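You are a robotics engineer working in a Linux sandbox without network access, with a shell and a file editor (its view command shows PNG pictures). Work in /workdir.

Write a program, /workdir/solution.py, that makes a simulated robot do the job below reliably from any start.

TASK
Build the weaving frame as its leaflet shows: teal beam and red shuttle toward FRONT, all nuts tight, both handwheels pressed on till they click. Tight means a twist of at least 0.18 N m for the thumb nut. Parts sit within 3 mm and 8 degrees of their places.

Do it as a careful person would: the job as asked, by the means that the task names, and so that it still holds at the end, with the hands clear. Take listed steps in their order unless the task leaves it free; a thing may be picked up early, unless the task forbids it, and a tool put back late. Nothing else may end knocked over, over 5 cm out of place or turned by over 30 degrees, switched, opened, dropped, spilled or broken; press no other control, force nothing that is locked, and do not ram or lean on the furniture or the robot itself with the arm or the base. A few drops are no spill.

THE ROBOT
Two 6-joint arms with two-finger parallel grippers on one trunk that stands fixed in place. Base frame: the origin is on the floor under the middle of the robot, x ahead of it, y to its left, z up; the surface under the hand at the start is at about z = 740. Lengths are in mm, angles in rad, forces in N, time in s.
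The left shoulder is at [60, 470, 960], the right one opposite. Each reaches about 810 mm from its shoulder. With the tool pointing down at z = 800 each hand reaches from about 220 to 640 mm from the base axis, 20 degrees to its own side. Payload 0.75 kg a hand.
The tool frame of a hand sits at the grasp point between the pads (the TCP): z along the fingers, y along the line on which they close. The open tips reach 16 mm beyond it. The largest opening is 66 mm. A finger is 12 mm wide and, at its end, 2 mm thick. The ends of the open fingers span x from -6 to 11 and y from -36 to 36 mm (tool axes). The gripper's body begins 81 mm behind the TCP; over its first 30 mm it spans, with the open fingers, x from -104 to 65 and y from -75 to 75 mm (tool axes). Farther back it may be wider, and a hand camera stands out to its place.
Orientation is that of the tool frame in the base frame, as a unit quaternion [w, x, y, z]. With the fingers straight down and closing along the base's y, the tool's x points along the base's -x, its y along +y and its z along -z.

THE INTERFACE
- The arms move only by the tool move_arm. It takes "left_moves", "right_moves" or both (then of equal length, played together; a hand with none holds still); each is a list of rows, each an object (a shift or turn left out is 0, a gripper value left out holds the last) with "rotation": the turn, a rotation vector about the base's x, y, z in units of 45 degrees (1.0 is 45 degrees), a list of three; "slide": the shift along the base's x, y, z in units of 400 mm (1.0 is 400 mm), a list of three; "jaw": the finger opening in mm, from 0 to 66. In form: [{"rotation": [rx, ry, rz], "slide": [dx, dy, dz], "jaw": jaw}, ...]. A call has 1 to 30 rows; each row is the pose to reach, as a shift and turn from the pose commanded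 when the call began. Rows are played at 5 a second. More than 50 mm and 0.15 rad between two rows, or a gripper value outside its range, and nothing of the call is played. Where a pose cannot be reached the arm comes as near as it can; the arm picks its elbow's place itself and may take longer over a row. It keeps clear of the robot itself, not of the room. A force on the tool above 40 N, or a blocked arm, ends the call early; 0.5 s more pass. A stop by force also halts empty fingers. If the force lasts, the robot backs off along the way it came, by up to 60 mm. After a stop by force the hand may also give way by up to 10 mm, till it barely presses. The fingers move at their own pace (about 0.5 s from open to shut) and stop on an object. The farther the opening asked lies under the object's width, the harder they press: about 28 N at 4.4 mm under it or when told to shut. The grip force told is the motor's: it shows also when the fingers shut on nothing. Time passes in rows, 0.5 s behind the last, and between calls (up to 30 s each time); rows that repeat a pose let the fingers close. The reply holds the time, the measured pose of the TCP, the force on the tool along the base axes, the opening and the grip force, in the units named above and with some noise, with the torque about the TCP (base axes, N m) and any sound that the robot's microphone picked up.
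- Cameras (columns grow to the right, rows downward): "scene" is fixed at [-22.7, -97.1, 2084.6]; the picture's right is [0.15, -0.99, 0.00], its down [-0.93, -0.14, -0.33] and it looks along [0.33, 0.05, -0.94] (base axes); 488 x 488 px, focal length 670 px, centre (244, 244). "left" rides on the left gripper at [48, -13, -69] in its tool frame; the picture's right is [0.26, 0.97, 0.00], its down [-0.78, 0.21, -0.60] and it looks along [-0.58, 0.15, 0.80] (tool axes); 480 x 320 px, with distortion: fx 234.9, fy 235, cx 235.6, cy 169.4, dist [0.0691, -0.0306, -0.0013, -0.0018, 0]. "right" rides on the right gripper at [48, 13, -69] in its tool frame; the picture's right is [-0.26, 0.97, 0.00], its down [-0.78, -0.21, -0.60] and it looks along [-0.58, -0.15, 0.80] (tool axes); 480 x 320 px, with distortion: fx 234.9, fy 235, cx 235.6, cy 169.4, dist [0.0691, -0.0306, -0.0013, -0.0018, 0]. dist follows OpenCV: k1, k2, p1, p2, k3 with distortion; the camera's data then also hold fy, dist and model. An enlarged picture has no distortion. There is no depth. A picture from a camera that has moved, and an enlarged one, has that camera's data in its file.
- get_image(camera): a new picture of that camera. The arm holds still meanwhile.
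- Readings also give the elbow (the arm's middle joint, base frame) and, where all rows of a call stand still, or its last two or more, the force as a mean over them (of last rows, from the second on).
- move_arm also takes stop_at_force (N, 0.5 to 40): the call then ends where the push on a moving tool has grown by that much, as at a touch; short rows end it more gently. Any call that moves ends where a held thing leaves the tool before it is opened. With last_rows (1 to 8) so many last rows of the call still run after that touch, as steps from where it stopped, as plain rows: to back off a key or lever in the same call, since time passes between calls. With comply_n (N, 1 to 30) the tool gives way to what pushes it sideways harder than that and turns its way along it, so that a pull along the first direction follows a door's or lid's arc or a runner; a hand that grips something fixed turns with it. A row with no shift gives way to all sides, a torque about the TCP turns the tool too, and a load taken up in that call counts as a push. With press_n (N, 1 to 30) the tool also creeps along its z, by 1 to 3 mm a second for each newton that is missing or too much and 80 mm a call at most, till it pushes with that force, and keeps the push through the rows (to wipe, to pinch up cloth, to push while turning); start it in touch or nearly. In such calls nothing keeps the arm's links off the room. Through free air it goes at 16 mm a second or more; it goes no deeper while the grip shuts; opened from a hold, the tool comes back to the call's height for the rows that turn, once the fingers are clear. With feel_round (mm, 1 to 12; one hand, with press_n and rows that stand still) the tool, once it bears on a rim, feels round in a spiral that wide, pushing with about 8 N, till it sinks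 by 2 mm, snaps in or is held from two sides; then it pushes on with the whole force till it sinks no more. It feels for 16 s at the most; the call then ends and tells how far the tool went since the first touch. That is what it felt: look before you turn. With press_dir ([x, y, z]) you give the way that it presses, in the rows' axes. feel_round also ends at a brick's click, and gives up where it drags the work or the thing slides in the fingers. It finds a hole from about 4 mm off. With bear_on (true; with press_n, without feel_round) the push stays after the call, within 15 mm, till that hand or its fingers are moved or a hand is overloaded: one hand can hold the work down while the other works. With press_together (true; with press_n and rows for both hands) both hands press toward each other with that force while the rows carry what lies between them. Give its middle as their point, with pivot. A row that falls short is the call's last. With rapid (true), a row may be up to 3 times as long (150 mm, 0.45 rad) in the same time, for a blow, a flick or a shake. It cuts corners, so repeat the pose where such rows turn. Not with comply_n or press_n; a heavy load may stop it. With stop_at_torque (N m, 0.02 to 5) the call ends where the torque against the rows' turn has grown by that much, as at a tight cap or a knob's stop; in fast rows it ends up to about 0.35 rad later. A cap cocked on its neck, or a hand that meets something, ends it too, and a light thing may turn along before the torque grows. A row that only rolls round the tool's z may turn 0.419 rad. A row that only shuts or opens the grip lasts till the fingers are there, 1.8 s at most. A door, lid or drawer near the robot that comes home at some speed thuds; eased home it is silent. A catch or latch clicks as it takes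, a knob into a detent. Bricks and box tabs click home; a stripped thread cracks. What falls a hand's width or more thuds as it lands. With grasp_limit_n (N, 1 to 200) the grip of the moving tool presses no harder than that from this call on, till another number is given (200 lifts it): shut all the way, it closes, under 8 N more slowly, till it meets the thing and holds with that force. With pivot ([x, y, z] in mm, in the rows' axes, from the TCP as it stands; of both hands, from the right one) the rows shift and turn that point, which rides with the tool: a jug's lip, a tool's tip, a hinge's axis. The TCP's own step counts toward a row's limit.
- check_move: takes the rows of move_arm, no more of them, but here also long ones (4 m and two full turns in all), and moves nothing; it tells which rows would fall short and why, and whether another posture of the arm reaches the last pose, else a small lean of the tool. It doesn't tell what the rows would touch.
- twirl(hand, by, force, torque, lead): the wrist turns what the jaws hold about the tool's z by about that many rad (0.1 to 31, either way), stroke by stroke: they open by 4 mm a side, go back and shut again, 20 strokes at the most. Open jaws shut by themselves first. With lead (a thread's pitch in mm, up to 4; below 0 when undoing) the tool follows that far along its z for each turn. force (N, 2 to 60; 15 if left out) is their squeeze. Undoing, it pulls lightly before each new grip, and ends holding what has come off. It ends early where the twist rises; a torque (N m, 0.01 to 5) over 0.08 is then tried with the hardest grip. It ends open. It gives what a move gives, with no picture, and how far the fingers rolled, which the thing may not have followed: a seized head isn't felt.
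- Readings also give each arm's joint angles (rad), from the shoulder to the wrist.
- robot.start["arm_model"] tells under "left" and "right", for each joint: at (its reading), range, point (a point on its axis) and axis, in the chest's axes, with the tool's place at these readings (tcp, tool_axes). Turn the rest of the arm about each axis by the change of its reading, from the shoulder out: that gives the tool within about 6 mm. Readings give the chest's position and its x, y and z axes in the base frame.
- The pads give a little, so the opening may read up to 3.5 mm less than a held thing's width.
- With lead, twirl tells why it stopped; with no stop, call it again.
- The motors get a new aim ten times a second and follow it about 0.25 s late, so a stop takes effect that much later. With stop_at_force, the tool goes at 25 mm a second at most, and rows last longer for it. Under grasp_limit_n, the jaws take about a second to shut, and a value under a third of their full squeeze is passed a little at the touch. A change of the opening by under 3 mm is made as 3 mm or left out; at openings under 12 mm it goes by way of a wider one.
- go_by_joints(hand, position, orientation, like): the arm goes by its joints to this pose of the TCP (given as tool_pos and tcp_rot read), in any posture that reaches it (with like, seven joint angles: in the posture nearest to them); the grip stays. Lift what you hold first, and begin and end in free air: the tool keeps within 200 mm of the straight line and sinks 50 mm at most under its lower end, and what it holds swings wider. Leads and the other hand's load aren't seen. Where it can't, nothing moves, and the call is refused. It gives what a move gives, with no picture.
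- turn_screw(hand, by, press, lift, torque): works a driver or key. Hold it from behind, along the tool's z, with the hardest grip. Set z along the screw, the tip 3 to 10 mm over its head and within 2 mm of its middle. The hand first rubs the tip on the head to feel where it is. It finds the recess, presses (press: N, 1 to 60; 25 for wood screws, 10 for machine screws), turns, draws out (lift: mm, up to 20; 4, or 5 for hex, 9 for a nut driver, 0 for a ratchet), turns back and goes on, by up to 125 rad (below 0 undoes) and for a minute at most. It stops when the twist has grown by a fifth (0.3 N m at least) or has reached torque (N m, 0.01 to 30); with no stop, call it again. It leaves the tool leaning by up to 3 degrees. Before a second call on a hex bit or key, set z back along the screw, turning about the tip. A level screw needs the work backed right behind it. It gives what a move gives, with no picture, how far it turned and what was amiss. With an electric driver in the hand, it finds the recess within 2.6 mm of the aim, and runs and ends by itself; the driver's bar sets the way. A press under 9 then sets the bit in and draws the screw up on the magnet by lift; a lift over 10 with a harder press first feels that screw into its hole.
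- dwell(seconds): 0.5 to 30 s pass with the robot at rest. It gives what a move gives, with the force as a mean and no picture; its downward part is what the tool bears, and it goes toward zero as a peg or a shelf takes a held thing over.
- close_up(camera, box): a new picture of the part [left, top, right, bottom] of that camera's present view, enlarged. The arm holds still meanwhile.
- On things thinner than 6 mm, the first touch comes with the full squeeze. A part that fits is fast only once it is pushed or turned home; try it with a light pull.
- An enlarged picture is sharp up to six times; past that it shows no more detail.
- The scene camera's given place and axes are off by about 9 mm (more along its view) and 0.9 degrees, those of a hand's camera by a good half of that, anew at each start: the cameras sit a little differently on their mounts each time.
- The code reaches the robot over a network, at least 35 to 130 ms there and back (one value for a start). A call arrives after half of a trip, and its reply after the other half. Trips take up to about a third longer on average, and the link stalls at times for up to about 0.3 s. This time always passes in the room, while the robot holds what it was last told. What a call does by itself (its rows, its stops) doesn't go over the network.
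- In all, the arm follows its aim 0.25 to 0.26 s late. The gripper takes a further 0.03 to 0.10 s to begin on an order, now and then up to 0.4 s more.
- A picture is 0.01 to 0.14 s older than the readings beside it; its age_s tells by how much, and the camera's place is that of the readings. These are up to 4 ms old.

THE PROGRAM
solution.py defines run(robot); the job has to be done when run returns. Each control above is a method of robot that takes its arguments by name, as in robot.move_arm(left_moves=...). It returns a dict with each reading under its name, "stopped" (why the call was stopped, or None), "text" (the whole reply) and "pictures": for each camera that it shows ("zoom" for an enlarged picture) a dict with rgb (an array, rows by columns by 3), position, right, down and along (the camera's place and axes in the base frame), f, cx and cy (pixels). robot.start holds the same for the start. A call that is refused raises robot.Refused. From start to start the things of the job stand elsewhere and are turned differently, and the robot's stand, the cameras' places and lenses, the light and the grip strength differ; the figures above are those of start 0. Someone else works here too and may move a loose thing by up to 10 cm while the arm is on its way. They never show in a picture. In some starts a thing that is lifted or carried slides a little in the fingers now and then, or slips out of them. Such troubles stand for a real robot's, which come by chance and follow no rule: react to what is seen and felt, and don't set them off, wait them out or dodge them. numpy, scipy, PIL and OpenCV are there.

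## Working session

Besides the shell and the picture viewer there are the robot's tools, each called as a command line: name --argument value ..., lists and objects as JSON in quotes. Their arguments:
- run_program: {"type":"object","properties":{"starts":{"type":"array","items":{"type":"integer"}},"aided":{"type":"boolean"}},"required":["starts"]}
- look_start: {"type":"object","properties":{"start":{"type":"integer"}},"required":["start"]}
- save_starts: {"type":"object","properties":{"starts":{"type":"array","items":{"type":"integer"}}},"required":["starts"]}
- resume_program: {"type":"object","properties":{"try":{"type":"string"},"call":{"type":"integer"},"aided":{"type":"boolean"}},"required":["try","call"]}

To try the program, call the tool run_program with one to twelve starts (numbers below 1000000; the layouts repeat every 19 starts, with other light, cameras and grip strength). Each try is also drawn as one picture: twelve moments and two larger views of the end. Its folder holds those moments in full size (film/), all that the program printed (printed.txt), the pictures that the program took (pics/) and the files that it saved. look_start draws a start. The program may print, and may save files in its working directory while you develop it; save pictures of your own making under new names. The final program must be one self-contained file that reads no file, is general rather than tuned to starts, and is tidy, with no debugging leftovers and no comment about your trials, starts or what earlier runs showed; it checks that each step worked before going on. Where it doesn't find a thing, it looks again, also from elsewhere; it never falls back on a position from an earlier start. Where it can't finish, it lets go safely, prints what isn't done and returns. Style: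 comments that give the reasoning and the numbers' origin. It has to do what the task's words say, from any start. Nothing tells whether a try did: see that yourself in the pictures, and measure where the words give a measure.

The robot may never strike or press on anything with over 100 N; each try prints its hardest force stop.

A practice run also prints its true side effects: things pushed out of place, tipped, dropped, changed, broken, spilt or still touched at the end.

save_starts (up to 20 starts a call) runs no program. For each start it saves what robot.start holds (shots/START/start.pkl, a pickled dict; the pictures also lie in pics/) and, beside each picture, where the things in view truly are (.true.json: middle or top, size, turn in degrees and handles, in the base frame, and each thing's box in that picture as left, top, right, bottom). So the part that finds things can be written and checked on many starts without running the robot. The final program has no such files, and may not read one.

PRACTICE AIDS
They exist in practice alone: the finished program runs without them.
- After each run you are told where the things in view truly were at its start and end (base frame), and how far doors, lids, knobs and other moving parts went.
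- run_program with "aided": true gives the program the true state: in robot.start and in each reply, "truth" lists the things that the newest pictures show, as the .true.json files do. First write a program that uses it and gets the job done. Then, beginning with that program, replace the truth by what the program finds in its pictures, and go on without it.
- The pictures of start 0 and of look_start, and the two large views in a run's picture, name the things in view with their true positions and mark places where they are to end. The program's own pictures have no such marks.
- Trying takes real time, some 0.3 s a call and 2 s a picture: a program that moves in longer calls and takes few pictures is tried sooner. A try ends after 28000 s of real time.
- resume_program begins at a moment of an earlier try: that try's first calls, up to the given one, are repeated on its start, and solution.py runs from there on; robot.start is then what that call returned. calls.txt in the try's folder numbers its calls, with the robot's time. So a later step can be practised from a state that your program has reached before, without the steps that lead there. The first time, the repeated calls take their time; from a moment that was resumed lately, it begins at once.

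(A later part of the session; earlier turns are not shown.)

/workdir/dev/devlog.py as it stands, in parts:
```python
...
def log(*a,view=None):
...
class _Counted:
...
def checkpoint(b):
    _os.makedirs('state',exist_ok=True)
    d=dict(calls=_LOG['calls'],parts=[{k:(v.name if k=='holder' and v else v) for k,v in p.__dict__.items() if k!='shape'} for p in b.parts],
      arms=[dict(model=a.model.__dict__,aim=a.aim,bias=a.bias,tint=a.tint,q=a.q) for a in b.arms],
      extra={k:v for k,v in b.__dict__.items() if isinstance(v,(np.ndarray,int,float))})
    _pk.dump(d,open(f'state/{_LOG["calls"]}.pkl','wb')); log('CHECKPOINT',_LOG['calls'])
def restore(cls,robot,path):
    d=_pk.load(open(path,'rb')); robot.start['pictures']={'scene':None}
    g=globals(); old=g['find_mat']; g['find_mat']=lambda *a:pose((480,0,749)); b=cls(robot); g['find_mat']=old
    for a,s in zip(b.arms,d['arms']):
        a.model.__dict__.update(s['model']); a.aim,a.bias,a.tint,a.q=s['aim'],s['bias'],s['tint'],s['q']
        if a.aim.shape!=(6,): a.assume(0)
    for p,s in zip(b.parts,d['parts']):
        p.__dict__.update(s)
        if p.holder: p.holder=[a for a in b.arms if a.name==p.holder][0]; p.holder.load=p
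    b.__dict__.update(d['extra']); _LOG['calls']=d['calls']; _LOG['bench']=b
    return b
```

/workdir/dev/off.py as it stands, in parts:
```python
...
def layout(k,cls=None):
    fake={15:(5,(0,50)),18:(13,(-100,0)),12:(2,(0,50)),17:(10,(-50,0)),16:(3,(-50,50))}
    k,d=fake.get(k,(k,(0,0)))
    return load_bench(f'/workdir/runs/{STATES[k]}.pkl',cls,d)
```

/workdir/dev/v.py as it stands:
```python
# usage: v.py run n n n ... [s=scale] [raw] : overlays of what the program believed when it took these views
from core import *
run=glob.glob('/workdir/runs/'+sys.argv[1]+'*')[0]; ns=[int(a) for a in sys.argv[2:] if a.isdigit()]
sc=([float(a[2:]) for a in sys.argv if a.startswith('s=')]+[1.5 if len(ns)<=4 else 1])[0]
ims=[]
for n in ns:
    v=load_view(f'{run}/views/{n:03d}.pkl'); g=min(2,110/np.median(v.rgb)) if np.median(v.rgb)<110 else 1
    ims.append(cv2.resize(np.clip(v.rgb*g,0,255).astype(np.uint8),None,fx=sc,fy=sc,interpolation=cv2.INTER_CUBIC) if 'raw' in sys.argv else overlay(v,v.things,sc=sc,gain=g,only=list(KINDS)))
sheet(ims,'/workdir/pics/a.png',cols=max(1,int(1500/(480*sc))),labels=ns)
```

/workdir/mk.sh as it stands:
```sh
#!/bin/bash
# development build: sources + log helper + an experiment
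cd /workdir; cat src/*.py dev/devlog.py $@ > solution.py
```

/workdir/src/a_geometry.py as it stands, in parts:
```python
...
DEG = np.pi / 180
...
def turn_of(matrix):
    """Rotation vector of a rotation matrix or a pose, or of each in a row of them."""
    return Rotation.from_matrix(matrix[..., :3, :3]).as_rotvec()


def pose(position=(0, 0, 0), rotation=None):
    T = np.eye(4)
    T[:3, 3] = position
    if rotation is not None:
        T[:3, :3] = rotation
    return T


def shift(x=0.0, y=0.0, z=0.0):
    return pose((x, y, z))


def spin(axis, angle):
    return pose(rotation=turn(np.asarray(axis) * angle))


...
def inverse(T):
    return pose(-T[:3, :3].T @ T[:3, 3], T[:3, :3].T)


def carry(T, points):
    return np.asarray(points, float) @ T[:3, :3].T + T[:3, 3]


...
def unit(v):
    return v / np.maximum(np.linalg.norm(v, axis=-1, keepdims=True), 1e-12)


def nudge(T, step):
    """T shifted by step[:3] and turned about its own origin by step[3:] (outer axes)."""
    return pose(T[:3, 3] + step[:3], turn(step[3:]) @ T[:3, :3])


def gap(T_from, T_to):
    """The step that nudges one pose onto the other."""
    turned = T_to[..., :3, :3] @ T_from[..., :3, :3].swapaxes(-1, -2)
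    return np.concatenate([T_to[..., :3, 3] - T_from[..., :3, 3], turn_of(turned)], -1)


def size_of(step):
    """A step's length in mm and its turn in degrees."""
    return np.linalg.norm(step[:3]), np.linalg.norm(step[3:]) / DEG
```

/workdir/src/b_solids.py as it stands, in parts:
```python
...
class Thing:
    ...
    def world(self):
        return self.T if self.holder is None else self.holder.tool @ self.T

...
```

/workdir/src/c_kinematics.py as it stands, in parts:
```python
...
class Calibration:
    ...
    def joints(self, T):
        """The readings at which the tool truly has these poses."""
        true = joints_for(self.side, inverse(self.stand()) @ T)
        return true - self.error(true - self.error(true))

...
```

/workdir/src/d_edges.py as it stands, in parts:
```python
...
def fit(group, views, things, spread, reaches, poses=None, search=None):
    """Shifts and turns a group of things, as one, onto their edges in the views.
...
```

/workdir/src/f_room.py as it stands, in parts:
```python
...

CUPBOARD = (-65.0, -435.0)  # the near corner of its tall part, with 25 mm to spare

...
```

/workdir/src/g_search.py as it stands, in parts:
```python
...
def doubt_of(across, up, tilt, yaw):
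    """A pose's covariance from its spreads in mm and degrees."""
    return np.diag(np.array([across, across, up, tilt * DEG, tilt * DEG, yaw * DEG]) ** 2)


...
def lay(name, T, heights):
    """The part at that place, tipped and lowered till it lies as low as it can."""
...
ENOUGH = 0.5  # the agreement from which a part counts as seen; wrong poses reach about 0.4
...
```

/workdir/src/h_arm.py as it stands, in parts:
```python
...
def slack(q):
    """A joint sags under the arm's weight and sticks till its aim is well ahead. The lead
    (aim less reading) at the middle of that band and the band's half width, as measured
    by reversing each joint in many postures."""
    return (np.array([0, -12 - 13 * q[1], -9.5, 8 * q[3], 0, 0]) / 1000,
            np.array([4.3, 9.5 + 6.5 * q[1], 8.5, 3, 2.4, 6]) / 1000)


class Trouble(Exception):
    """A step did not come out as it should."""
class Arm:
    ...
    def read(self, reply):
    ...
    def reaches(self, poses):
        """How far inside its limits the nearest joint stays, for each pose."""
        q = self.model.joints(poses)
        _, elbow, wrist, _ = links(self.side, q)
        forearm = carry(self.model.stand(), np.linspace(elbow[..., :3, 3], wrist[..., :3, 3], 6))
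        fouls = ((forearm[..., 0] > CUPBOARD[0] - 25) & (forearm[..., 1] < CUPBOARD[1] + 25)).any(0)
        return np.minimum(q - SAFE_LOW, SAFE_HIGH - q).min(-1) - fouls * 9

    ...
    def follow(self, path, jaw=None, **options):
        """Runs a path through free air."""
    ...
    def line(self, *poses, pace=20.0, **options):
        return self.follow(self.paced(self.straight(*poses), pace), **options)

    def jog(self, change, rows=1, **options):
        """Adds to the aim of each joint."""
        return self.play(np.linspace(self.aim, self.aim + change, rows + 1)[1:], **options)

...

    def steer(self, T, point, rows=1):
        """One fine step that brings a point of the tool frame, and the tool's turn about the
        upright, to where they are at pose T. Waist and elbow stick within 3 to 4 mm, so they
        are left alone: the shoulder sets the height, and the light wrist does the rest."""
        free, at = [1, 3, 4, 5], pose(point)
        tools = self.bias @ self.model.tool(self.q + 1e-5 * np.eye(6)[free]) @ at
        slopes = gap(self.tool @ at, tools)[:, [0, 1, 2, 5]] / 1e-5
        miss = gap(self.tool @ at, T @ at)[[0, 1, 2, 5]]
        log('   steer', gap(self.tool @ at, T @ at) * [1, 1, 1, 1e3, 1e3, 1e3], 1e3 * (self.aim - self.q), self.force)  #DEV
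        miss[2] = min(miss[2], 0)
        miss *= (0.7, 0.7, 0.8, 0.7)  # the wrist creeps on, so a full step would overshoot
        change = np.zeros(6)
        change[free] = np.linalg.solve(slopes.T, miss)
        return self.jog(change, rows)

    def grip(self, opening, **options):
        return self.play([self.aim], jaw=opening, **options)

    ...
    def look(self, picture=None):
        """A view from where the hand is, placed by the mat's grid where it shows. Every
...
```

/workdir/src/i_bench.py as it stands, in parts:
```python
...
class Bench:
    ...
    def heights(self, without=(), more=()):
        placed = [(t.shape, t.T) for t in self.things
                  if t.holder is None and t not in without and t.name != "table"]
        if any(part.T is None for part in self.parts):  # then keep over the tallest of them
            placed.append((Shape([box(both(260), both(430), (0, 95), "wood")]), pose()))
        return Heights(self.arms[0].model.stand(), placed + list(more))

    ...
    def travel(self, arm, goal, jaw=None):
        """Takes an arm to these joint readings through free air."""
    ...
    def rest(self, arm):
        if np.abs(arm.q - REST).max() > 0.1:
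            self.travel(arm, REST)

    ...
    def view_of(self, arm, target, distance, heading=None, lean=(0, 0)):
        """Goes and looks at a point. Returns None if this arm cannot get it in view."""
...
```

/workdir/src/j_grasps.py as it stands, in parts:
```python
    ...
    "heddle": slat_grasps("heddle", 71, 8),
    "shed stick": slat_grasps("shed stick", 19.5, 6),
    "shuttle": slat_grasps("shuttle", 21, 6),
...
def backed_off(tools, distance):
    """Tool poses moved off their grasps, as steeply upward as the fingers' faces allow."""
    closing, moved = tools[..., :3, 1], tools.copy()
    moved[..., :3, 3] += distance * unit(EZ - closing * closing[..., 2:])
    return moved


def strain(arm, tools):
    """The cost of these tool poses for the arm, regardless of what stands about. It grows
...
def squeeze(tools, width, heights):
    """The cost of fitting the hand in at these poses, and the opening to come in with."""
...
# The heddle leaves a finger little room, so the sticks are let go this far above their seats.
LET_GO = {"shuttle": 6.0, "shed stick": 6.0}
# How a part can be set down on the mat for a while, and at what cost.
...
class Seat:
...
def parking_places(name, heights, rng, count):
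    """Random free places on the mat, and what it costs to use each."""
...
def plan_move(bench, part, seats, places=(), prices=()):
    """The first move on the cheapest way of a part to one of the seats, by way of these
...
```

```bash
cd /workdir && python3 - <<'E'
p='src/f_room.py'; s=open(p).read()
s=s.replace("CUPBOARD = (-65.0, -435.0)  # the near corner of its tall part, with 25 mm to spare","CUPBOARD = (-60.0, -470.0)  # the near corner of its tall part, with 30 mm to spare")
open(p,'w').write(s)
p='src/h_arm.py'; s=open(p).read()
s=s.replace("fouls = ((forearm[..., 0] > CUPBOARD[0] - 25) & (forearm[..., 1] < CUPBOARD[1] + 25)).any(0)","fouls = ((forearm[..., 0] > CUPBOARD[0] - 20) & (forearm[..., 1] < CUPBOARD[1] + 20)).any(0)")
old=s[s.index("    def steer("):s.index("    def grip(")]
new='''    def steer(self, T, point, rise=False):
        """One fine step that brings a point of the tool frame, and the tool's turn about the
        upright, to where they are at pose T. Waist and elbow stick within 3 to 4 mm, so they
        are left alone: the shoulder sets the height, and the light wrist does the rest."""
        free, at = [1, 3, 4, 5], pose(point)
        tools = self.bias @ self.model.tool(self.q + 1e-5 * np.eye(6)[free]) @ at
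        slopes = gap(self.tool @ at, tools)[:, [0, 1, 2, 5]] / 1e-5
        miss = gap(self.tool @ at, T @ at)[[0, 1, 2, 5]]
        log('   steer', gap(self.tool @ at, T @ at) * [1, 1, 1, 1e3, 1e3, 1e3], 1e3 * (self.aim - self.q), self.force)  #DEV
        miss[2] = miss[2] if rise else min(miss[2], 0)
        miss *= (0.7, 0.7, 0.8, 0.7)  # the wrist creeps on, so a full step would overshoot
        change = np.zeros(6)
        change[free] = np.linalg.solve(slopes.T, miss)
        # To reverse, the shoulder's aim has to cross its whole band first.
        if rise or (miss[2] < 0 and (self.aim - self.q - slack(self.q)[0])[1] < 0):
            return self.follow([self.q + change])
        return self.jog(change)

'''
open(p,'w').write(s.replace(old,new))
E
cat > src/k_handling.py <<'E'

# ======================================================================================
# Taking parts, setting them down and putting them in.
# ======================================================================================

SURE = 0.75  # the agreement from which a fit needs no second thoughts
# The heights over its seat at which a part can catch on the frame: on the studs' tips, on
# the sides' tops with its shoulders, and on the rims of its slots.
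CATCHES = {"side": (66,), "teal beam": (27, 20), "cream beam": (27, 20), "cap": (21, 6),
           "nut": (9,), "heddle": (36, 29), "shuttle": (20, 12), "shed stick": (20, 12)}


def apart(shape, A, B):
    """How far any corner of a shape's box moves from one pose to the other."""
    corners = list(itertools.product(*zip(shape.low, shape.high)))
    return np.linalg.norm(carry(A, corners) - carry(B, corners), axis=1).max()


def twin_like(name, T, like):
    """Of the poses that are the same as T for that part, the one nearest to another."""
    twins = GRASPS[name].twins
    if len(twins) > 2:  # round
        axis = unit(turn_of(twins[1]))
        return T @ spin(axis, turn_of(inverse(T) @ like) @ axis)
    return min(T @ twins, key=lambda twin: size_of(gap(twin, like))[1])


class Handling(Bench):
    def __init__(self, robot):
        super().__init__(robot)
        self.seats = [Seat(step, *seat) for step, seats in enumerate(STEPS) for seat in seats]
        self.rng = np.random.default_rng(0)

    @property
    def frame(self):
        return [self.base] + [seat.part for seat in self.seats if seat.part is not None]

    def measure(self, group, view, spread, tries=12):
        """Fits a group of things in a view; if they show poorly, then also from other poses
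        round about. Returns whether they showed."""
        start = [thing.world for thing in group]
        best, poses = 0, start
        for k in range(tries + 1):
            off = self.rng.multivariate_normal(np.zeros(6), spread) * (k > 0) * (1.5 + k / 4)
            motion = nudge(start[0], off) @ inverse(start[0])
            found, _, merit = fit(group, [view], self.things, spread * (1 + 3 * (k > 0)),
                                  (6.0, 3.0, 1.5), [motion @ T for T in start])
            if merit > best + 0.04 * (k > 0):
                best, poses = merit, found
            if best > SURE:
                break
        log('  measure', group[0].name, len(group), 'tries', k, best, gap(start[0], poses[0]) * [1, 1, 1, 1e3, 1e3, 1e3])  #DEV
        if best > ENOUGH:
            for thing, T in zip(group, poses):
                thing.T = T if thing.holder is None else inverse(thing.holder.tool) @ T
        return best > ENOUGH

    def measure_load(self, arm, view):
        """A held part may slide between the fingers and swing about their closing line."""
        axes = arm.tool[:3, :3]
        lever = arm.load.world[:3, 3] - carry(arm.tool, PINCH)
        slopes = np.block([[axes, np.cross(axes.T, lever).T], [np.zeros((3, 3)), axes]])
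        spread = slopes @ np.diag(np.array([1.5, 0.5, 1.5, 1.5 * DEG, 3 * DEG, DEG]) ** 2) @ slopes.T
        if not self.measure([arm.load], view, spread):
            raise Trouble(f"the {arm.load.name} does not show in the hand")

    def measure_frame(self, view):
        if not self.measure(self.frame, view, doubt_of(2, 0.3, 0.1, 1)):
            raise Trouble("the frame is not where it was")

    def reach_for(self, arm, thing, grasp, opening):
        """Brings the open fingers down round a thing that was just measured."""
        goal = thing.T @ grasp
        arm.line(backed_off(goal, 25), backed_off(goal, 9), pace=14)
        for off in (5, 1, 0, 0):
            if off or size_of(gap(arm.tool, goal) * (1, 1, 1, 0, 0, 0))[0] > 1.2:
                arm.steer(backed_off(goal, off), PINCH)
        miss = (inverse(goal) @ arm.tool @ pose(PINCH))[:3, 3] - PINCH
        log('  reached', miss)  #DEV
        if np.linalg.norm(miss) > 3.5:
            raise Trouble(f"the fingers did not get round the {thing.name}")

    def take(self, move):
        arm, part = move.arm, move.part
        self.rest(arm.other)
        part.T = planned = part.T @ move.twin
        opening = squeeze((part.T @ move.grasp)[None], move.width, self.heights([part]))[1][0]
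        self.travel(arm, arm.model.joints(backed_off(part.T @ move.grasp, HOVER)), opening)
        if not self.measure([part], self.look(arm), doubt_of(2, 1, 3, 3)):
            raise Trouble(f"the {part.name} is not where it was")
        part.T = twin_like(part.name, part.T, planned)
        if apart(part.shape, planned, part.T) > 6:
            raise Trouble(f"the {part.name} lies otherwise than planned for")
        self.reach_for(arm, part, move.grasp, opening)
        lying = inverse(arm.tool) @ part.T @ move.grasp @ pose(PINCH)
        arm.grip(0)
        log('  gripped', arm.opening, move.width)  #DEV
        if abs(arm.opening + 1 - move.width) > 4:
            raise Trouble(f"the fingers shut to {arm.opening} mm on the {part.name}")
        # The fingers bring the part into their middle and square to their faces.
        held = nudge(pose(PINCH), gap(pose(PINCH), lying) * (1, 0, 1, 0, 1, 0))
        part.T, part.holder, arm.load = held @ inverse(move.grasp @ pose(PINCH)), arm, part
        arm.line(shift(z=35) @ arm.tool, pace=12)
        self.measure_load(arm, self.look(arm))

    def let_go(self, arm, opening):
        part = arm.load
        arm.grip(opening)
        if part is not None:
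            part.T, part.holder, arm.load = part.world, None, None
        arm.line(backed_off(arm.tool, 12), backed_off(arm.tool, HOVER), pace=12)

    def best_twin(self, arm, goal, width):
        """The twin of a goal that suits the load as it lies in the hand, and the opening with
        which to let go there."""
        part = arm.load
        goals = goal @ GRASPS[part.name].twins
        tools = goals @ inverse(part.T)
        cost, openings = squeeze(tools, width, self.heights())
        cost += strain(arm, tools) + 0.1 * np.abs(arm.model.joints(tools) - arm.q).max(1)
        if not np.isfinite(cost.min()):
            raise Trouble(f"as it lies in the hand, the {part.name} cannot be set down as planned")
        return goals[cost.argmin()], openings[cost.argmin()]

    def lower(self, arm, goal, point, end, stride=2.5):
        """Steers the load down till a point of it is at that height over its goal, or till it
        bears on something with some 8 N. Returns the height at which it stays."""
        at = carry(arm.load.T, point)

        def height():
            return carry(arm.tool, at)[2] - carry(goal, point)[2]

        owed = 0.0  # how far the arm has fallen behind; in contact it gives 3 N for each mm
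        for _ in range(40):
            before = height()
            if before < end + 0.5 or owed > 4:
                break
            step = min(stride, before - end + 0.7)
            arm.steer(shift(z=before - step) @ goal @ inverse(arm.load.T), at)
            owed = max(owed + 0.8 * step - (before - height()), 0)
        log('  lowered', height(), 'of', end, 'owed', owed, gap(arm.load.world, goal) * [1, 1, 1, 1e3, 1e3, 1e3])  #DEV
        return height()

    def park(self, move):
        arm, part = move.arm, move.part
        goal, opening = self.best_twin(arm, move.goal, move.width)
        self.travel(arm, arm.model.joints(shift(z=30) @ goal @ inverse(part.T)))
        self.measure_load(arm, self.look(arm))
        goal = twin_like(part.name, goal, part.world)
        arm.line(shift(z=4) @ goal @ inverse(part.T), pace=12)
        self.lower(arm, goal, part.shape.middle, 0.5)
        self.let_go(arm, opening)
        part.T = lay(part.name, part.T, self.heights([part]))
        if not self.measure([part], self.look(arm), doubt_of(2, 1, 4, 4)):
            raise Trouble(f"the {part.name} is not where it was set down")

    def insert(self, move):
        """Lowers the load into its seat, peck by peck if it catches."""
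        arm, part, seat = move.arm, move.part, move.seat
        catches, floor = CATCHES[part.name], LET_GO.get(part.name, 0)
        goal, opening = self.best_twin(arm, self.base.T @ seat.last_held, move.width)
        place = shift(z=-floor) @ inverse(self.base.T) @ goal
        self.travel(arm, arm.model.joints(self.base.T @ shift(z=catches[0] + 20) @ place @ inverse(part.T)))
        for peck in range(10):
            view = self.look(arm)
            self.measure_load(arm, view)
            self.measure_frame(view)
            goal = twin_like(part.name, self.base.T @ place, part.world)
            height = part.world[2, 3] - goal[2, 3]
            tilted = apart(part.shape, part.world, shift(z=height) @ goal) > 3
            log('  peck', peck, 'height', height, tilted, gap(part.world, goal) * [1, 1, 1, 1e3, 1e3, 1e3])  #DEV
            if height < floor + 1.5 and not tilted:
                break
            goal = nudge(goal, self.rng.normal(0, 0.15 * min(peck, 5), 6) * (1, 1, 0, 0, 0, 0.008))
            tool = goal @ inverse(part.T)
            if peck == 0 or tilted:
                arm.line(shift(z=max(height, catches[0] + 12)) @ tool, shift(z=catches[0] + 7) @ tool, pace=12)
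            else:
                arm.steer(shift(z=height + 5) @ tool, part.T[:3, 3], rise=True)
            if self.lower(arm, goal, np.zeros(3), max(catches[-1] - 5, floor), 2.0) < catches[-1] - 3:
                if catches[-1] > floor + 15:
                    arm.line(shift(z=floor + 4) @ tool, pace=8)
                self.lower(arm, goal, np.zeros(3), floor - 1)
        else:
            raise Trouble(f"the {part.name} does not go in")
        self.let_go(arm, opening)
        part.T = goal
        self.measure([part], self.look(arm), doubt_of(1, 1, 1, 1))
        log('  SEATED', part.name, gap(part.T, goal) * [1, 1, 1, 1e3, 1e3, 1e3])  #DEV
        seat.part, part.seat = part, seat
E
python3 - <<'E'
p='/workdir/dev/devlog.py'; s=open(p).read()
s=s.replace("parts=[{k:(v.name if k=='holder' and v else v) for k,v in p.__dict__.items() if k!='shape'} for p in b.parts]","parts=[{k:(v.name if k=='holder' and v else b.seats.index(v) if k=='seat' and v else v) for k,v in p.__dict__.items() if k!='shape'} for p in b.parts]")
s=s.replace("""    b.__dict__.update(d['extra'])""","""        if p.seat is not None: p.seat=b.seats[p.seat]; p.seat.part=p
    b.__dict__.update(d['extra'])""")
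open(p,'w').write(s)
E
cat > dev/t36.py <<'E'
from off import *
for k in [8,2,0,7,15]:
    b=layout(k,Handling); print('layout',k)
    for step in range(7):
        seats=[s for s in b.seats if s.step==step]
        for s in seats:
            t=time.time()
            ms=[plan_move(b,p,[s]) for p in b.parts if p.name==s.name and p.seat is None]; m=min(ms,key=lambda m:m.cost); txt=f'{m.cost:.1f} {m.arm.name}'
            if not np.isfinite(m.cost) and s.name in PARKING:
                m=plan_move(b,m.part,[s],*parking_places(s.name,b.heights([m.part]),b.rng,100)); txt=f'relay {m.cost:.1f} {m.arm.name} {m.goal[:2,3].round()}'
            print('  ',s.name,s.T[:2,3],txt,round(time.time()-t,1))
            m.part.T=b.base.T@s.T; m.part.seat=s; s.part=m.part
E
cd dev; python3 t36.py
```

```text
layout 8
   side [  0. -70.] 2.5 left 0.0
   side [ 0. 70.] 2.2 left 0.0
   teal beam [-66.   0.] 2.2 right 0.0
   cream beam [66.  0.] 2.3 right 0.0
   cap [-95. -70.] 2.2 left 0.1
   cap [-95.  70.] 2.2 left 0.1
   cap [ 95. -70.] relay 12.5 left [102. 218.] 0.3
   cap [95. 70.] 2.2 left 0.0
   nut [-95. -70.] 2.3 right 0.1
   nut [-95.  70.] 2.3 left 0.1
   nut [ 95. -70.] relay inf left [130. -70.] 0.7
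   nut [95. 70.] relay inf left [130.  70.] 0.6
   wheel [-66. -89.] 4.0 right 0.0
   wheel [ 66. -89.] 4.5 right 0.0
   heddle [0. 0.] 2.2 right 0.0
   shuttle [-30.   0.] 3.4 right 0.0
   shed stick [30.  0.] inf left 0.0
layout 2
   side [  0. -70.] relay inf left [ 35. -70.] 0.1
   side [ 0. 70.] 2.2 left 0.0
   teal beam [-66.   0.] 2.2 right 0.0
   cream beam [66.  0.] 2.3 right 0.0
   cap [-95. -70.] 3.6 left 0.1
   cap [-95.  70.] 2.2 left 0.0
   cap [ 95. -70.] relay 5.0 left [-139.   -1.] 0.3
   cap [95. 70.] 3.0 left 0.0
   nut [-95. -70.] 2.3 right 0.1
   nut [-95.  70.] 2.3 left 0.1
   nut [ 95. -70.] relay inf left [130. -70.] 0.7
   nut [95. 70.] relay inf left [130.  70.] 0.6
   wheel [-66. -89.] 3.9 right 0.0
   wheel [ 66. -89.] 4.3 right 0.0
   heddle [0. 0.] 2.2 right 0.0
   shuttle [-30.   0.] 3.1 right 0.0
   shed stick [30.  0.] inf left 0.0
layout 0
   side [  0. -70.] relay inf left [ 35. -70.] 0.1
   side [ 0. 70.] 2.2 left 0.0
   teal beam [-66.   0.] 2.2 right 0.0
   cream beam [66.  0.] 2.5 right 0.0
   cap [-95. -70.] 4.2 left 0.1
   cap [-95.  70.] 2.2 left 0.0
   cap [ 95. -70.] relay 5.0 left [-128.  -97.] 0.3
   cap [95. 70.] relay inf left [130.  70.] 0.2
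   nut [-95. -70.] 2.7 right 0.1
   nut [-95.  70.] 2.3 left 0.1
   nut [ 95. -70.] relay inf left [130. -70.] 0.7
   nut [95. 70.] relay inf left [130.  70.] 0.6
   wheel [-66. -89.] 4.0 right 0.0
   wheel [ 66. -89.] 4.3 right 0.0
   heddle [0. 0.] 2.4 right 0.0
   shuttle [-30.   0.] 3.9 right 0.0
   shed stick [30.  0.] inf left 0.0
layout 7
   side [  0. -70.] 2.2 left 0.0
   side [ 0. 70.] 4.2 left 0.0
   teal beam [-66.   0.] 2.4 right 0.0
   cream beam [66.  0.] 2.2 right 0.0
   cap [-95. -70.] 2.2 left 0.1
   cap [-95.  70.] relay 5.4 left [-127.  -83.] 0.3
   cap [ 95. -70.] 2.2 left 0.0
   cap [95. 70.] 2.8 left 0.0
   nut [-95. -70.] relay inf left [116.  55.] 0.6
   nut [-95.  70.] relay inf left [120. -85.] 0.6
   nut [ 95. -70.] 2.3 left 0.0
   nut [95. 70.] relay 4.5 left [-143.  -10.] 0.6
   wheel [-66. -89.] relay inf left [86. 73.] 1.6
   wheel [ 66. -89.] relay inf left [-46.  69.] 1.5
   heddle [0. 0.] 2.4 right 0.0
   shuttle [-30.   0.] 5.0 right 0.0
   shed stick [30.  0.] 4.2 right 0.0
layout 15
   side [  0. -70.] 3.0 left 0.0
   side [ 0. 70.] 2.2 left 0.0
   teal beam [-66.   0.] 2.4 right 0.0
   cream beam [66.  0.] inf left 0.0
   cap [-95. -70.] 2.6 left 0.1
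   cap [-95.  70.] 2.3 left 0.0
   cap [ 95. -70.] relay inf left [130. -70.] 0.2
   cap [95. 70.] 2.6 left 0.0
   nut [-95. -70.] 3.1 left 0.1
   nut [-95.  70.] 2.3 left 0.1
   nut [ 95. -70.] relay inf left [130. -70.] 0.6
   nut [95. 70.] relay inf left [130.  70.] 0.6
   wheel [-66. -89.] 6.1 right 0.0
   wheel [ 66. -89.] 3.8 right 0.0
   heddle [0. 0.] 5.3 right 0.0
   shuttle [-30.   0.] inf left 0.0
   shed stick [30.  0.] inf left 0.0
```

```bash
cd /workdir && sed -i 's/LET_GO = {"shuttle": 6.0, "shed stick": 6.0}/LET_GO = {"shuttle": 7.0, "shed stick": 7.0}/; s/slat_grasps("shed stick", 19.5, 6)/slat_grasps("shed stick", 21, 6)/' src/j_grasps.py && cat > dev/e23.py <<'E'
def steps(b,which):
    for step in which:
        for n in range(8):
            seats=[s for s in b.seats if s.step==step and s.part is None]
            ms=[plan_move(b,p,[s for s in seats if s.name==p.name]) for p in b.parts if p.seat is None and p.name in [s.name for s in seats]]
            if not ms or not np.isfinite(min(m.cost for m in ms)): break
            m=min(ms,key=lambda m:m.cost); log('MOVE',m.part.name,m.arm.name,m.cost,m.seat.T[:2,3],m.grasp[:3,3],m.grasp[:3,2])
            b.take(m); checkpoint(b); b.insert(m); checkpoint(b)
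def run(robot):
    b=restore(Handling,_Counted(robot),'/workdir/runs/012_start8/state/44.pkl')
    steps(b,(0,1))
E
./mk.sh dev/e23.py
```

```text
(no output)
```

resume_program --try "012_start8" --call 44

```text
start 8: the program crashed; ended at 107 s after 40 calls; force stops 0; side effects: sl side0 is still touched; picture: runs/024_start8/film.png
truly, at the start (base frame, mm): frame base middle [415.0, 20.0, 790.0], turned -90.0 degrees; frame side middle [420.0, 175.0, 771.0], turned -91.0 degrees; frame side middle [420.0, 237.0, 771.0], turned -89.0 degrees; teal cloth beam middle [407.0, -232.0, 771.0], turned 0.0 degrees; cream warp beam middle [473.0, -232.0, 771.0], turned 0.0 degrees; bearing cap middle [320.0, 298.0, 760.0], turned -103.0 degrees; bearing cap middle [505.0, 404.0, 750.0], turned 76.0 degrees; bearing cap middle [397.0, 361.0, 760.0], turned 168.0 degrees; bearing cap middle [523.0, 290.0, 759.0], turned -51.0 degrees; heddle middle [528.0, -225.0, 796.0], turned -90.0 degrees; shed stick middle [352.0, -225.0, 773.0], turned -90.0 degrees; red stick shuttle middle [305.0, -225.0, 773.0], turned -90.0 degrees; handwheel middle [246.0, -130.0, 772.0], turned -161.0 degrees; handwheel middle [246.0, -200.0, 772.0], turned -161.0 degrees; thumb nut middle [255.0, 290.0, 757.0], turned -90.0 degrees; thumb nut middle [255.0, 228.0, 757.0], turned -90.0 degrees
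truly, at the end (base frame, mm): frame base middle [415.0, 20.0, 790.0], turned -90.0 degrees; frame side middle [415.0, -51.0, 871.0], turned -90.0 degrees; frame side middle [415.0, 89.0, 787.0], turned -90.0 degrees; teal cloth beam middle [407.0, -232.0, 771.0], turned 0.0 degrees; cream warp beam middle [473.0, -232.0, 771.0], turned 0.0 degrees; bearing cap middle [320.0, 298.0, 760.0], turned -103.0 degrees; bearing cap middle [505.0, 404.0, 750.0], turned 76.0 degrees; bearing cap middle [397.0, 361.0, 760.0], turned 168.0 degrees; bearing cap middle [523.0, 290.0, 759.0], turned -51.0 degrees; heddle middle [528.0, -225.0, 796.0], turned -90.0 degrees; shed stick middle [352.0, -225.0, 773.0], turned -90.0 degrees; red stick shuttle middle [305.0, -225.0, 773.0], turned -90.0 degrees; handwheel middle [246.0, -130.0, 772.0], turned -161.0 degrees; handwheel middle [246.0, -200.0, 772.0], turned -161.0 degrees; thumb nut middle [255.0, 290.0, 757.0], turned -90.0 degrees; thumb nut middle [255.0, 228.0, 757.0], turned -90.0 degrees
Traceback (most recent call last):
  File "solution.py", line 2059, in run
    steps(b,(0,1))
    ~~~~~^^^^^^^^^
  File "solution.py", line 2056, in steps
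    b.take(m); checkpoint(b); b.insert(m); checkpoint(b)
                              ~~~~~~~~^^^
  File "solution.py", line 1987, in insert
    self.measure_frame(view)
    ~~~~~~~~~~~~~~~~~~^^^^^^
  File "solution.py", line 1889, in measure_frame
    raise Trouble("the frame is not where it was")
<run_path>.Trouble: the frame is not where it was
```

```bash
cd /workdir; cut -c1-190 runs/024_start8/log.txt | sed 's/  */ /g'; cd dev; python3 v.py 024 $(ls ../runs/024_start8/views | tail -4 | sed 's/.pkl//; s/^0*//')
```

```text
[44 0s 0] MOVE side left 2.17 [ 0. 70.] [-8.85 0. 44.68] [-0.26 0. -0.97]
[45 60s 2] follow right 14 [ -5.51 -2.11 -11.89 -14.26 19.03 11.65] [0.61 2.7 1.4 ]
[47 68s 8] follow left 34 [-2.23 -0.47 -0.98 -4.05 -2.94 -1.96] [-2.99 1.7 1.72]
[48 68s 9] #1 look left True [-0.1 0.2 -0.1 3.2 0.5 0.5] 1
[48 68s 9] measure side 1 tries 0 1.05 [ 0.17 -0.19 -0.11 -4.67 -0.63 -0.37]
[49 70s 10] follow left 5 [-0.34 0.17 -0.54 7.43 -0.87 -0.61] [ 0.11 -0.4 0.8 ]
[49 70s 10] steer [-0.33 0.26 -4.54 7.44 -0.87 -0.61] [-4.3 -5.35 -1. -5.05 -2.4 6. ] [ 0.11 -0.4 0.8 ]
[50 71s 11] steer [ 0.01 -0.36 -5.63 7.43 -0.92 -1.35] [-3.56 -1.84 -4.74 -3.96 0.68 4.14] [ 0.91 -0.3 1.09]
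[51 72s 11] steer [ 1.39 -1.82 -0.27 0.1 -9.26 -2.93] [-3.28 -5.29 -5.19 -2.76 -5.84 2.24] [-0.8 0.7 0.4]
[52 73s 12] steer [ 1.4 -2.3 1.46 -3.96 -9.61 1.6 ] [ -3.4 -8.42 -5.26 2.29 -12.58 2.27] [-1. 1.9 1.1]
[53 74s 12] reached [-0.46 -0.23 1.45]
[54 75s 14] gripped 19.4 20
[55 76s 18] follow left 5 [ 1.55 -1.1 1.63 -3.25 -4.06 1.01] [-0.42 0.7 -3.8 ]
[56 76s 18] #2 look left True [ 0.2 0.1 -0.1 1.1 -1.1 -0.6] 1
[56 76s 18] measure side 1 tries 0 0.95 [ 1.58 1.04 0.92 1.63 -14.36 -0.6 ]
[56 76s 18] CHECKPOINT 56
[57 79s 21] follow left 9 [ 1.43 1.3 0.25 -4.04 -1.85 -6.14] [-4.02 5.49 -1.68]
[58 79s 22] #3 look left True [ 0.1 0.4 -0. 0. 0.4 -0.9] 1
[58 79s 22] measure side 1 tries 0 0.87 [-0.22 0.05 -0.24 0.01 1.73 -0.36]
[58 79s 22] measure base 1 tries 0 1.01 [ 0.08 0.18 0.05 0.13 0.1 -0.5 ]
[58 79s 22] peck 0 height 85.3 True [ 2.7 2.4 -85.3 -2.87 -4.21 -6.34]
[59 81s 24] follow left 4 [-0.48 -0.06 0.7 2.38 2.19 8.67] [ 0.9 -1.6 0.2]
[59 81s 24] steer [-0.58 -0.03 -2. 2.38 2.19 8.67] [-4.3 -6.27 -1. -3.49 -2.4 4.07] [ 0.9 -1.6 0.2]
[60 81s 24] steer [-0.71 -1.61 -2. -1.56 -4.21 0.55] [ -1.3 -10.12 -0.67 -4.31 -4.06 5.67] [-1.5 1.6 -0.39]
[61 82s 26] steer [-0.8 -2. -2. -3.88 -6.13 -0.92] [ -0.71 -11.97 -0.74 0.82 -6.56 3.78] [-1.11 1.6 -0.99]
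[62 83s 28] steer [-0.36 -1.74 -2. -2.89 -9.33 -3.46] [ -0.36 -11.93 -0.86 3.66 -10.07 0.5 ] [-1.11 1.5 -0.69]
[63 84s 30] steer [ -0.58 -1.5 -2. -0.14 -13.15 -4.2 ] [ 1.89 -12.82 -0.68 2.7 -11.37 0.18] [-1.41 3.1 -0.29]
[64 85s 33] steer [ -0.78 -1.47 -1.32 -0.47 -14.07 -4. ] [ 2.4 -12.1 0.24 6.48 -15.05 -2.81] [-1.2 3.5 0.2]
[65 86s 35] lowered 60.68 of 61 owed 0.79 [ -0.63 -1.1 -60.68 5.9 -21.88 -3.26]
[66 88s 41] follow left 10 [-1.97 -1.64 -0.98 -1.28 -0.2 -4.95] [ 0.4 -0.7 0.2]
[66 88s 41] steer [-1.96 -1.66 -2.5 -1.28 -0.2 -4.95] [ 4.3 -6.95 -1. -4.79 -2.4 6. ] [ 0.4 -0.7 0.2]
[67 89s 43] steer [-1.28 -1.52 -2.5 -1.42 -3.2 -2.69] [ 4.26 -7.53 -1.73 1.69 -2.88 1.51] [ 0.41 -0.5 1.6 ]
[68 90s 45] steer [-1.43 -1.51 -2.5 -1.85 -2.33 -1.01] [ 4.12 -5.82 -2.33 9.7 -4.67 -2.59] [1.01 0.9 2.59]
[69 91s 48] steer [-1.43 -1.4 -2.5 0.03 -2.27 -0.99] [ 4.55 -2.27 -4.11 15.76 -5.55 -5.8 ] [0.74 2.91 8.19]
[70 92s 50] lowered 1.06 of -1 owed 4.42 [ -1.23 -1.3 -1.06 6.22 -10.25 0.66]
[71 92s 50] #4 look left True [-0.4 0.1 0.1 -0.8 -1.2 -0.4] 1
[71 92s 51] measure side 1 tries 0 0.82 [ 0.24 -0.19 -0.78 0.38 -17.54 2.8 ]
[71 92s 51] measure base 1 tries 0 0.96 [ 0.32 0.07 -0. 0.19 0.24 0.07]
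[71 92s 51] peck 1 height 0.2 False [-0.27 0.48 -0.2 7.95 7.59 -2.29]
[73 95s 55] follow left 6 [ 0.29 1.57 0.04 -2.91 -2.03 -4.28] [ 0.49 0.3 -2.4 ]
[74 95s 56] #5 look left True [ 0.2 0.3 -0.2 -1.9 0.6 0. ] 1
[74 95s 56] measure side 1 tries 0 0.88 [-0.13 -0.43 -0.31 2.68 -2.42 2.47]
[74 95s 56] SEATED side [ 0.13 0.43 0.31 -2.68 2.42 -2.47]
[74 95s 56] CHECKPOINT 74
[74 95s 56] MOVE side left 2.56 [ 0. -70.] [-24.94 0. 42.56] [ 0.5 0. -0.87]
[75 97s 57] follow left 6 [-1.52 0.98 -2.42 5.38 9.39 2.7 ] [ 2.39 -2.7 -1.91]
[76 97s 58] #6 look left True [-0.1 -0.4 0.1 -0.8 0.7 1.1] 2
[76 97s 58] measure side 1 tries 0 1.07 [ 0.23 0.19 -0.04 5.21 -5.25 -0.38]
[77 99s 59] follow left 5 [ 0.64 -1.37 1.1 -5.26 -5.41 9.9 ] [ 0.31 -0.2 1.8 ]
[77 99s 59] steer [ 0.69 -1.31 -2.84 -5.26 -5.41 9.9 ] [ 2.47 -5.44 -1. -10.09 -2.4 6. ] [ 0.31 -0.2 1.8 ]
[78 100s 59] steer [-0.03 -1.15 -4.14 4.52 1.2 -1.75] [ 2.09 -6.38 -3.93 4.16 -2.31 -12.89] [0.11 0.4 1. ]
[79 100s 60] reached [-0.16 -0.01 -0.22]
[80 101s 62] gripped 19.4 20
[81 103s 65] follow left 5 [ 1.21 -1.68 2.09 -1.91 -0.75 -3.14] [-0.23 1. -4.4 ]
[82 103s 66] #7 look left True [ 0.4 -0.3 -0.2 1.9 2. -0.2] 2
[82 103s 66] measure side 1 tries 0 0.86 [ 0.99 0.84 0.55 -0.66 -2.07 6.17]
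[82 103s 66] CHECKPOINT 82
[83 107s 70] follow left 14 [ 0.07 -0.22 1.7 -7.1 -2.53 0.62] [-3.62 8.09 -1.98]
[84 107s 71] #8 look left True [ 0.6 -0. -0.2 -0.7 1.3 -1.8] 1
[84 107s 71] measure side 1 tries 0 0.83 [-0.01 0.06 -0.06 1.28 1.01 -0.04]
[84 107s 71] measure base 2 tries 12 0.44 [-0.37 0.26 0.01 0. 0.03 -1.42]
```

View /workdir/pics/a.png

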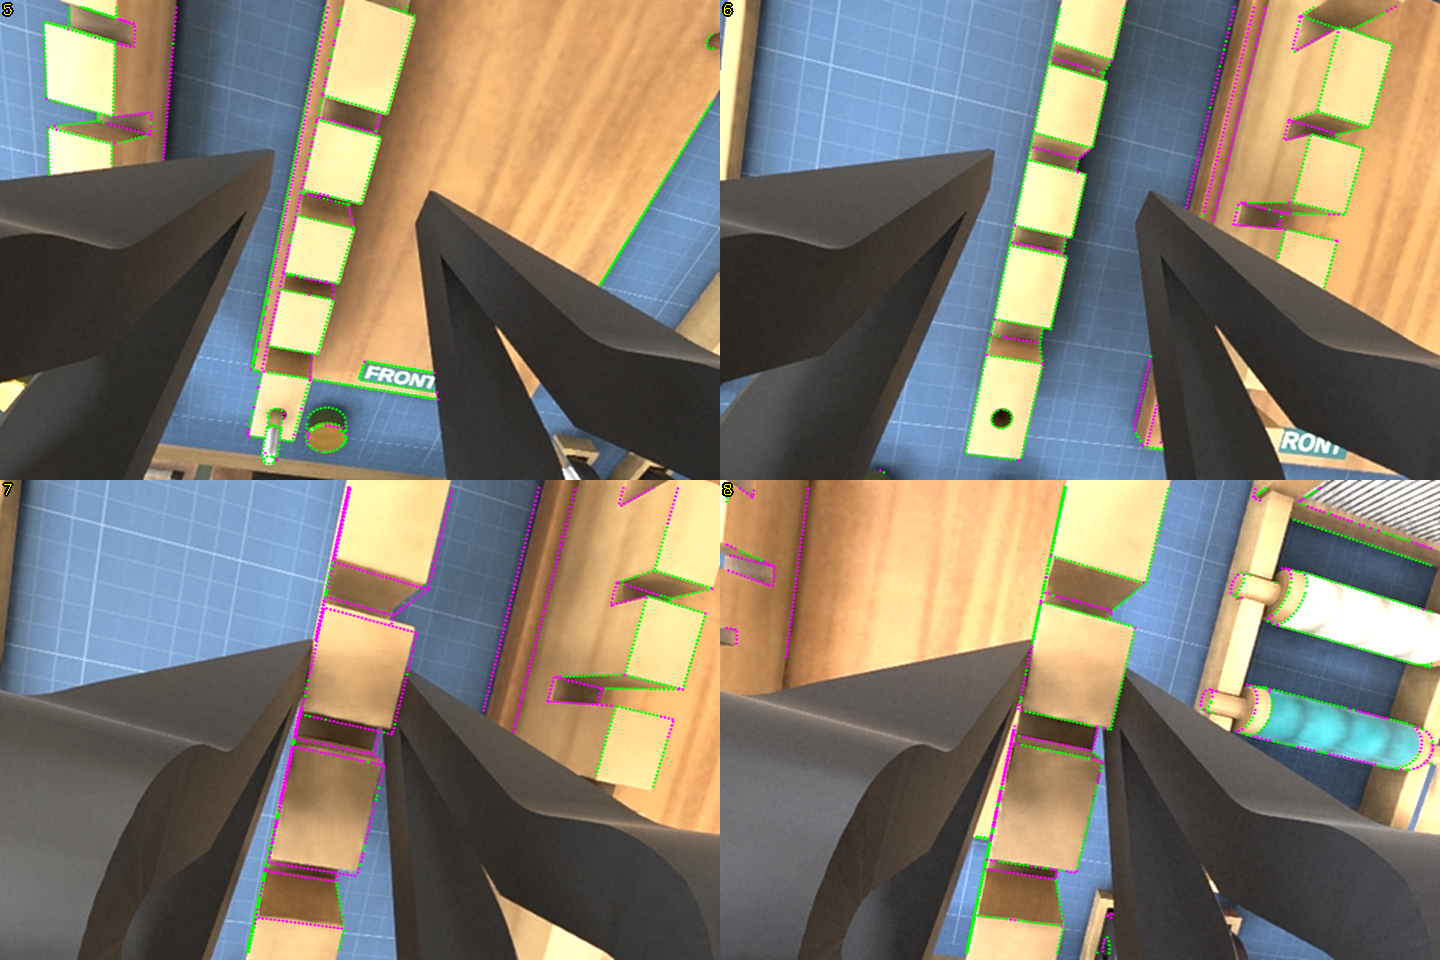

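```bash
cd /workdir && python3 - <<'E'
p='src/k_handling.py'; s=open(p).read()
old=s[s.index("    def measure(self"):s.index("    def measure_load(")]
new='''    def measure(self, group, view, spread, tries=12, stray=2.0):
        """Fits a group of things in a view; if they show poorly, then also from other poses
        that stray so many times as far as the spread. Returns whether they showed."""
        start = [thing.world for thing in group]
        best, poses = 0, start
        for k in range(tries + 1):
            wide = spread * stray ** 2 if k else spread
            off = self.rng.multivariate_normal(np.zeros(6), wide) * min(k, 0.5 + k / 8)
            motion = nudge(start[0], off) @ inverse(start[0])
            found, _, merit = fit(group, [view], self.things, wide, (6.0, 3.0, 1.5),
                                  [motion @ T for T in start])
            if merit > best + 0.04 * (k > 0):
                best, poses = merit, found
            if best > SURE:
                break
        log('  measure', group[0].name, len(group), 'tries', k, best, gap(start[0], poses[0]) * [1, 1, 1, 1e3, 1e3, 1e3])  #DEV
        if best > ENOUGH:
            for thing, T in zip(group, poses):
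                thing.T = T if thing.holder is None else inverse(thing.holder.tool) @ T
        return best > ENOUGH

'''
s=s.replace(old,new)
old=s[s.index("    def measure_frame(self"):s.index("    def reach_for(")]
new='''    def measure_frame(self, view):
        return self.measure(self.frame, view, doubt_of(0.7, 0.15, 0.04, 0.3), 0)

    def find_frame(self, arm):
        """Steps back for a view of the whole frame."""
        for heading in (None, 45, -45):
            view = self.view_of(arm, self.base.middle, 240, heading)
            if view is not None and self.measure(self.frame, view, doubt_of(2, 0.15, 0.04, 1), 40, 4):
                return
        raise Trouble("the frame is not where it was")

'''
s=s.replace(old,new)
s=s.replace('''        self.travel(arm, arm.model.joints(self.base.T @ shift(z=catches[0] + 20) @ place @ inverse(part.T)))
        for peck in range(10):
            view = self.look(arm)
            self.measure_load(arm, view)
            self.measure_frame(view)
''','''        over = shift(z=catches[0] + 20) @ place @ inverse(part.T)
        self.travel(arm, arm.model.joints(self.base.T @ over))
        for peck in range(10):
            view = self.look(arm)
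            self.measure_load(arm, view)
            # The hand and its load may hide nearly all of the frame.
            if not self.measure_frame(view) and peck == 0:
                self.find_frame(arm)
                self.travel(arm, arm.model.joints(self.base.T @ over))
                self.measure_load(arm, self.look(arm))
''')
open(p,'w').write(s)
E
cat > dev/lg.sh <<'E'
#!/bin/bash
# lg.sh run [all] : compact log
f=$(ls -d /workdir/runs/$1* | head -1)/log.txt
if [ "$2" = all ]; then cat $f; else grep -vE "follow|steer| look |CHECKPOINT" $f; fi | sed -E 's/  */ /g; s/\[ /[/g; s/ \]/]/g; s/^\[([0-9]+) ([0-9]+s) [0-9]+\]/\1 \2/; s/(\.[0-9])[0-9]([] ])/\1\2/3g' | cut -c1-${W:-170}
E
chmod +x dev/lg.sh
python3 - <<'E'
p='/workdir/dev/e23.py'; s=open(p).read()
s=s.replace("'/workdir/runs/012_start8/state/44.pkl'","'/workdir/runs/024_start8/state/74.pkl'").replace("steps(b,(0,1))","steps(b,(0,1,2,5,6))")
open(p,'w').write(s)
E
./mk.sh dev/e23.py
```

```text
(no output)
```

resume_program --try "024_start8" --call 74

```text
start 8: the program crashed; ended at 143 s after 34 calls; force stops 0; side effects: none; picture: runs/025_start8/film.png
truly, at the start (base frame, mm): frame base middle [415.0, 20.0, 790.0], turned -90.0 degrees; frame side middle [420.0, 175.0, 771.0], turned -91.0 degrees; frame side middle [420.0, 237.0, 771.0], turned -89.0 degrees; teal cloth beam middle [407.0, -232.0, 771.0], turned 0.0 degrees; cream warp beam middle [473.0, -232.0, 771.0], turned 0.0 degrees; bearing cap middle [320.0, 298.0, 760.0], turned -103.0 degrees; bearing cap middle [505.0, 404.0, 750.0], turned 76.0 degrees; bearing cap middle [397.0, 361.0, 760.0], turned 168.0 degrees; bearing cap middle [523.0, 290.0, 759.0], turned -51.0 degrees; heddle middle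 [528.0, -225.0, 796.0], turned -90.0 degrees; shed stick middle [352.0, -225.0, 773.0], turned -90.0 degrees; red stick shuttle middle [305.0, -225.0, 773.0], turned -90.0 degrees; handwheel middle [246.0, -130.0, 772.0], turned -161.0 degrees; handwheel middle [246.0, -200.0, 772.0], turned -161.0 degrees; thumb nut middle [255.0, 290.0, 757.0], turned -90.0 degrees; thumb nut middle [255.0, 228.0, 757.0], turned -90.0 degrees
truly, at the end (base frame, mm): frame base middle [415.0, 20.0, 790.0], turned -90.0 degrees; frame side middle [415.0, -51.0, 787.0], turned -90.0 degrees; frame side middle [415.0, 89.0, 787.0], turned -90.0 degrees; teal cloth beam middle [407.0, -232.0, 771.0], turned 0.0 degrees; cream warp beam middle [473.0, -232.0, 771.0], turned 0.0 degrees; bearing cap middle [320.0, 298.0, 760.0], turned -103.0 degrees; bearing cap middle [505.0, 404.0, 750.0], turned 76.0 degrees; bearing cap middle [397.0, 361.0, 760.0], turned 168.0 degrees; bearing cap middle [523.0, 290.0, 759.0], turned -51.0 degrees; heddle middle [528.0, -225.0, 796.0], turned -90.0 degrees; shed stick middle [352.0, -225.0, 773.0], turned -90.0 degrees; red stick shuttle middle [305.0, -225.0, 773.0], turned -90.0 degrees; handwheel middle [246.0, -130.0, 772.0], turned -161.0 degrees; handwheel middle [246.0, -200.0, 772.0], turned -161.0 degrees; thumb nut middle [255.0, 290.0, 757.0], turned -90.0 degrees; thumb nut middle [255.0, 228.0, 757.0], turned -90.0 degrees
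Traceback (most recent call last):
  File "solution.py", line 2072, in run
    steps(b,(0,1,2,5,6))
    ~~~~~^^^^^^^^^^^^^^^
  File "solution.py", line 2069, in steps
    b.take(m); checkpoint(b); b.insert(m); checkpoint(b)
    ~~~~~~^^^
  File "solution.py", line 1918, in take
    raise Trouble(f"the {part.name} is not where it was")
<run_path>.Trouble: the teal beam is not where it was
```

```bash
cd /workdir && dev/lg.sh 025; cd dev; python3 v.py 025 $(ls ../runs/025_start8/views | tail -1 | sed 's/.pkl//; s/^0*//') s=3
```

```text
74 0s MOVE side left 2.56 [0. -70.] [-24.94 0. 42.5] [0.5 0. -0.8]
76 97s measure side 1 tries 0 1.07 [0.23 0.2 -0.0 5.8 -5.4 -0.0]
80 101s reached [0.19 -0.36 -0.3]
81 102s gripped 19.4 20
83 104s measure side 1 tries 0 0.9 [0.32 0.83 0.6 0.6 -3.1 -1.5]
85 108s measure side 1 tries 0 0.85 [-0.02 0.0 -0.1 0.9 0.2 0.2]
85 108s measure base 2 tries 0 0.47 [-0.3 0.18 0.0 0.0 0.0 -0.2]
87 111s measure base 2 tries 0 1.03 [-0.25 -0.2 0.0 -0.1 0.1 -1.0]
89 115s measure side 1 tries 0 0.83 [0.04 -0.0 -0.0 -0.5 0.4 0.2]
89 115s peck 0 height 87.28 False [0.87 -0.5 -87.2 5.0 -9.1 0.3]
94 120s lowered 59.33 of 61 owed 0 [0.03 -0.2 -59.3 -2.2 -2.1 -4.]
100 127s lowered 0.38 of -1 owed 5.15 [-0.4 -0.1 -0.3 1.4 3.0 -1.8]
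101 127s measure side 1 tries 0 0.83 [-0.03 -0.1 -0.4 -0.6 0.1 -1.9]
101 127s measure base 2 tries 0 0.7 [0.04 0.05 -0. 0. -0. 0.1]
101 127s peck 1 height 0.24 False [0.02 0.7 -0.2 2.3 2.9 -0.3]
104 130s measure side 1 tries 0 0.97 [0.04 -0.6 -0.1 3.9 -3.5 0.4]
104 130s SEATED side [-0.04 0.6 0.18 -3.9 3.5 -0.4]
104 130s MOVE teal beam right 2.19 [-66. 0.] [0. -5.35 6.8] [0. 0.2 -0.9]
108 143s measure teal beam 1 tries 12 0.4 [-0.29 0.07 -0.8 0.9 -1.8 0.6]
```

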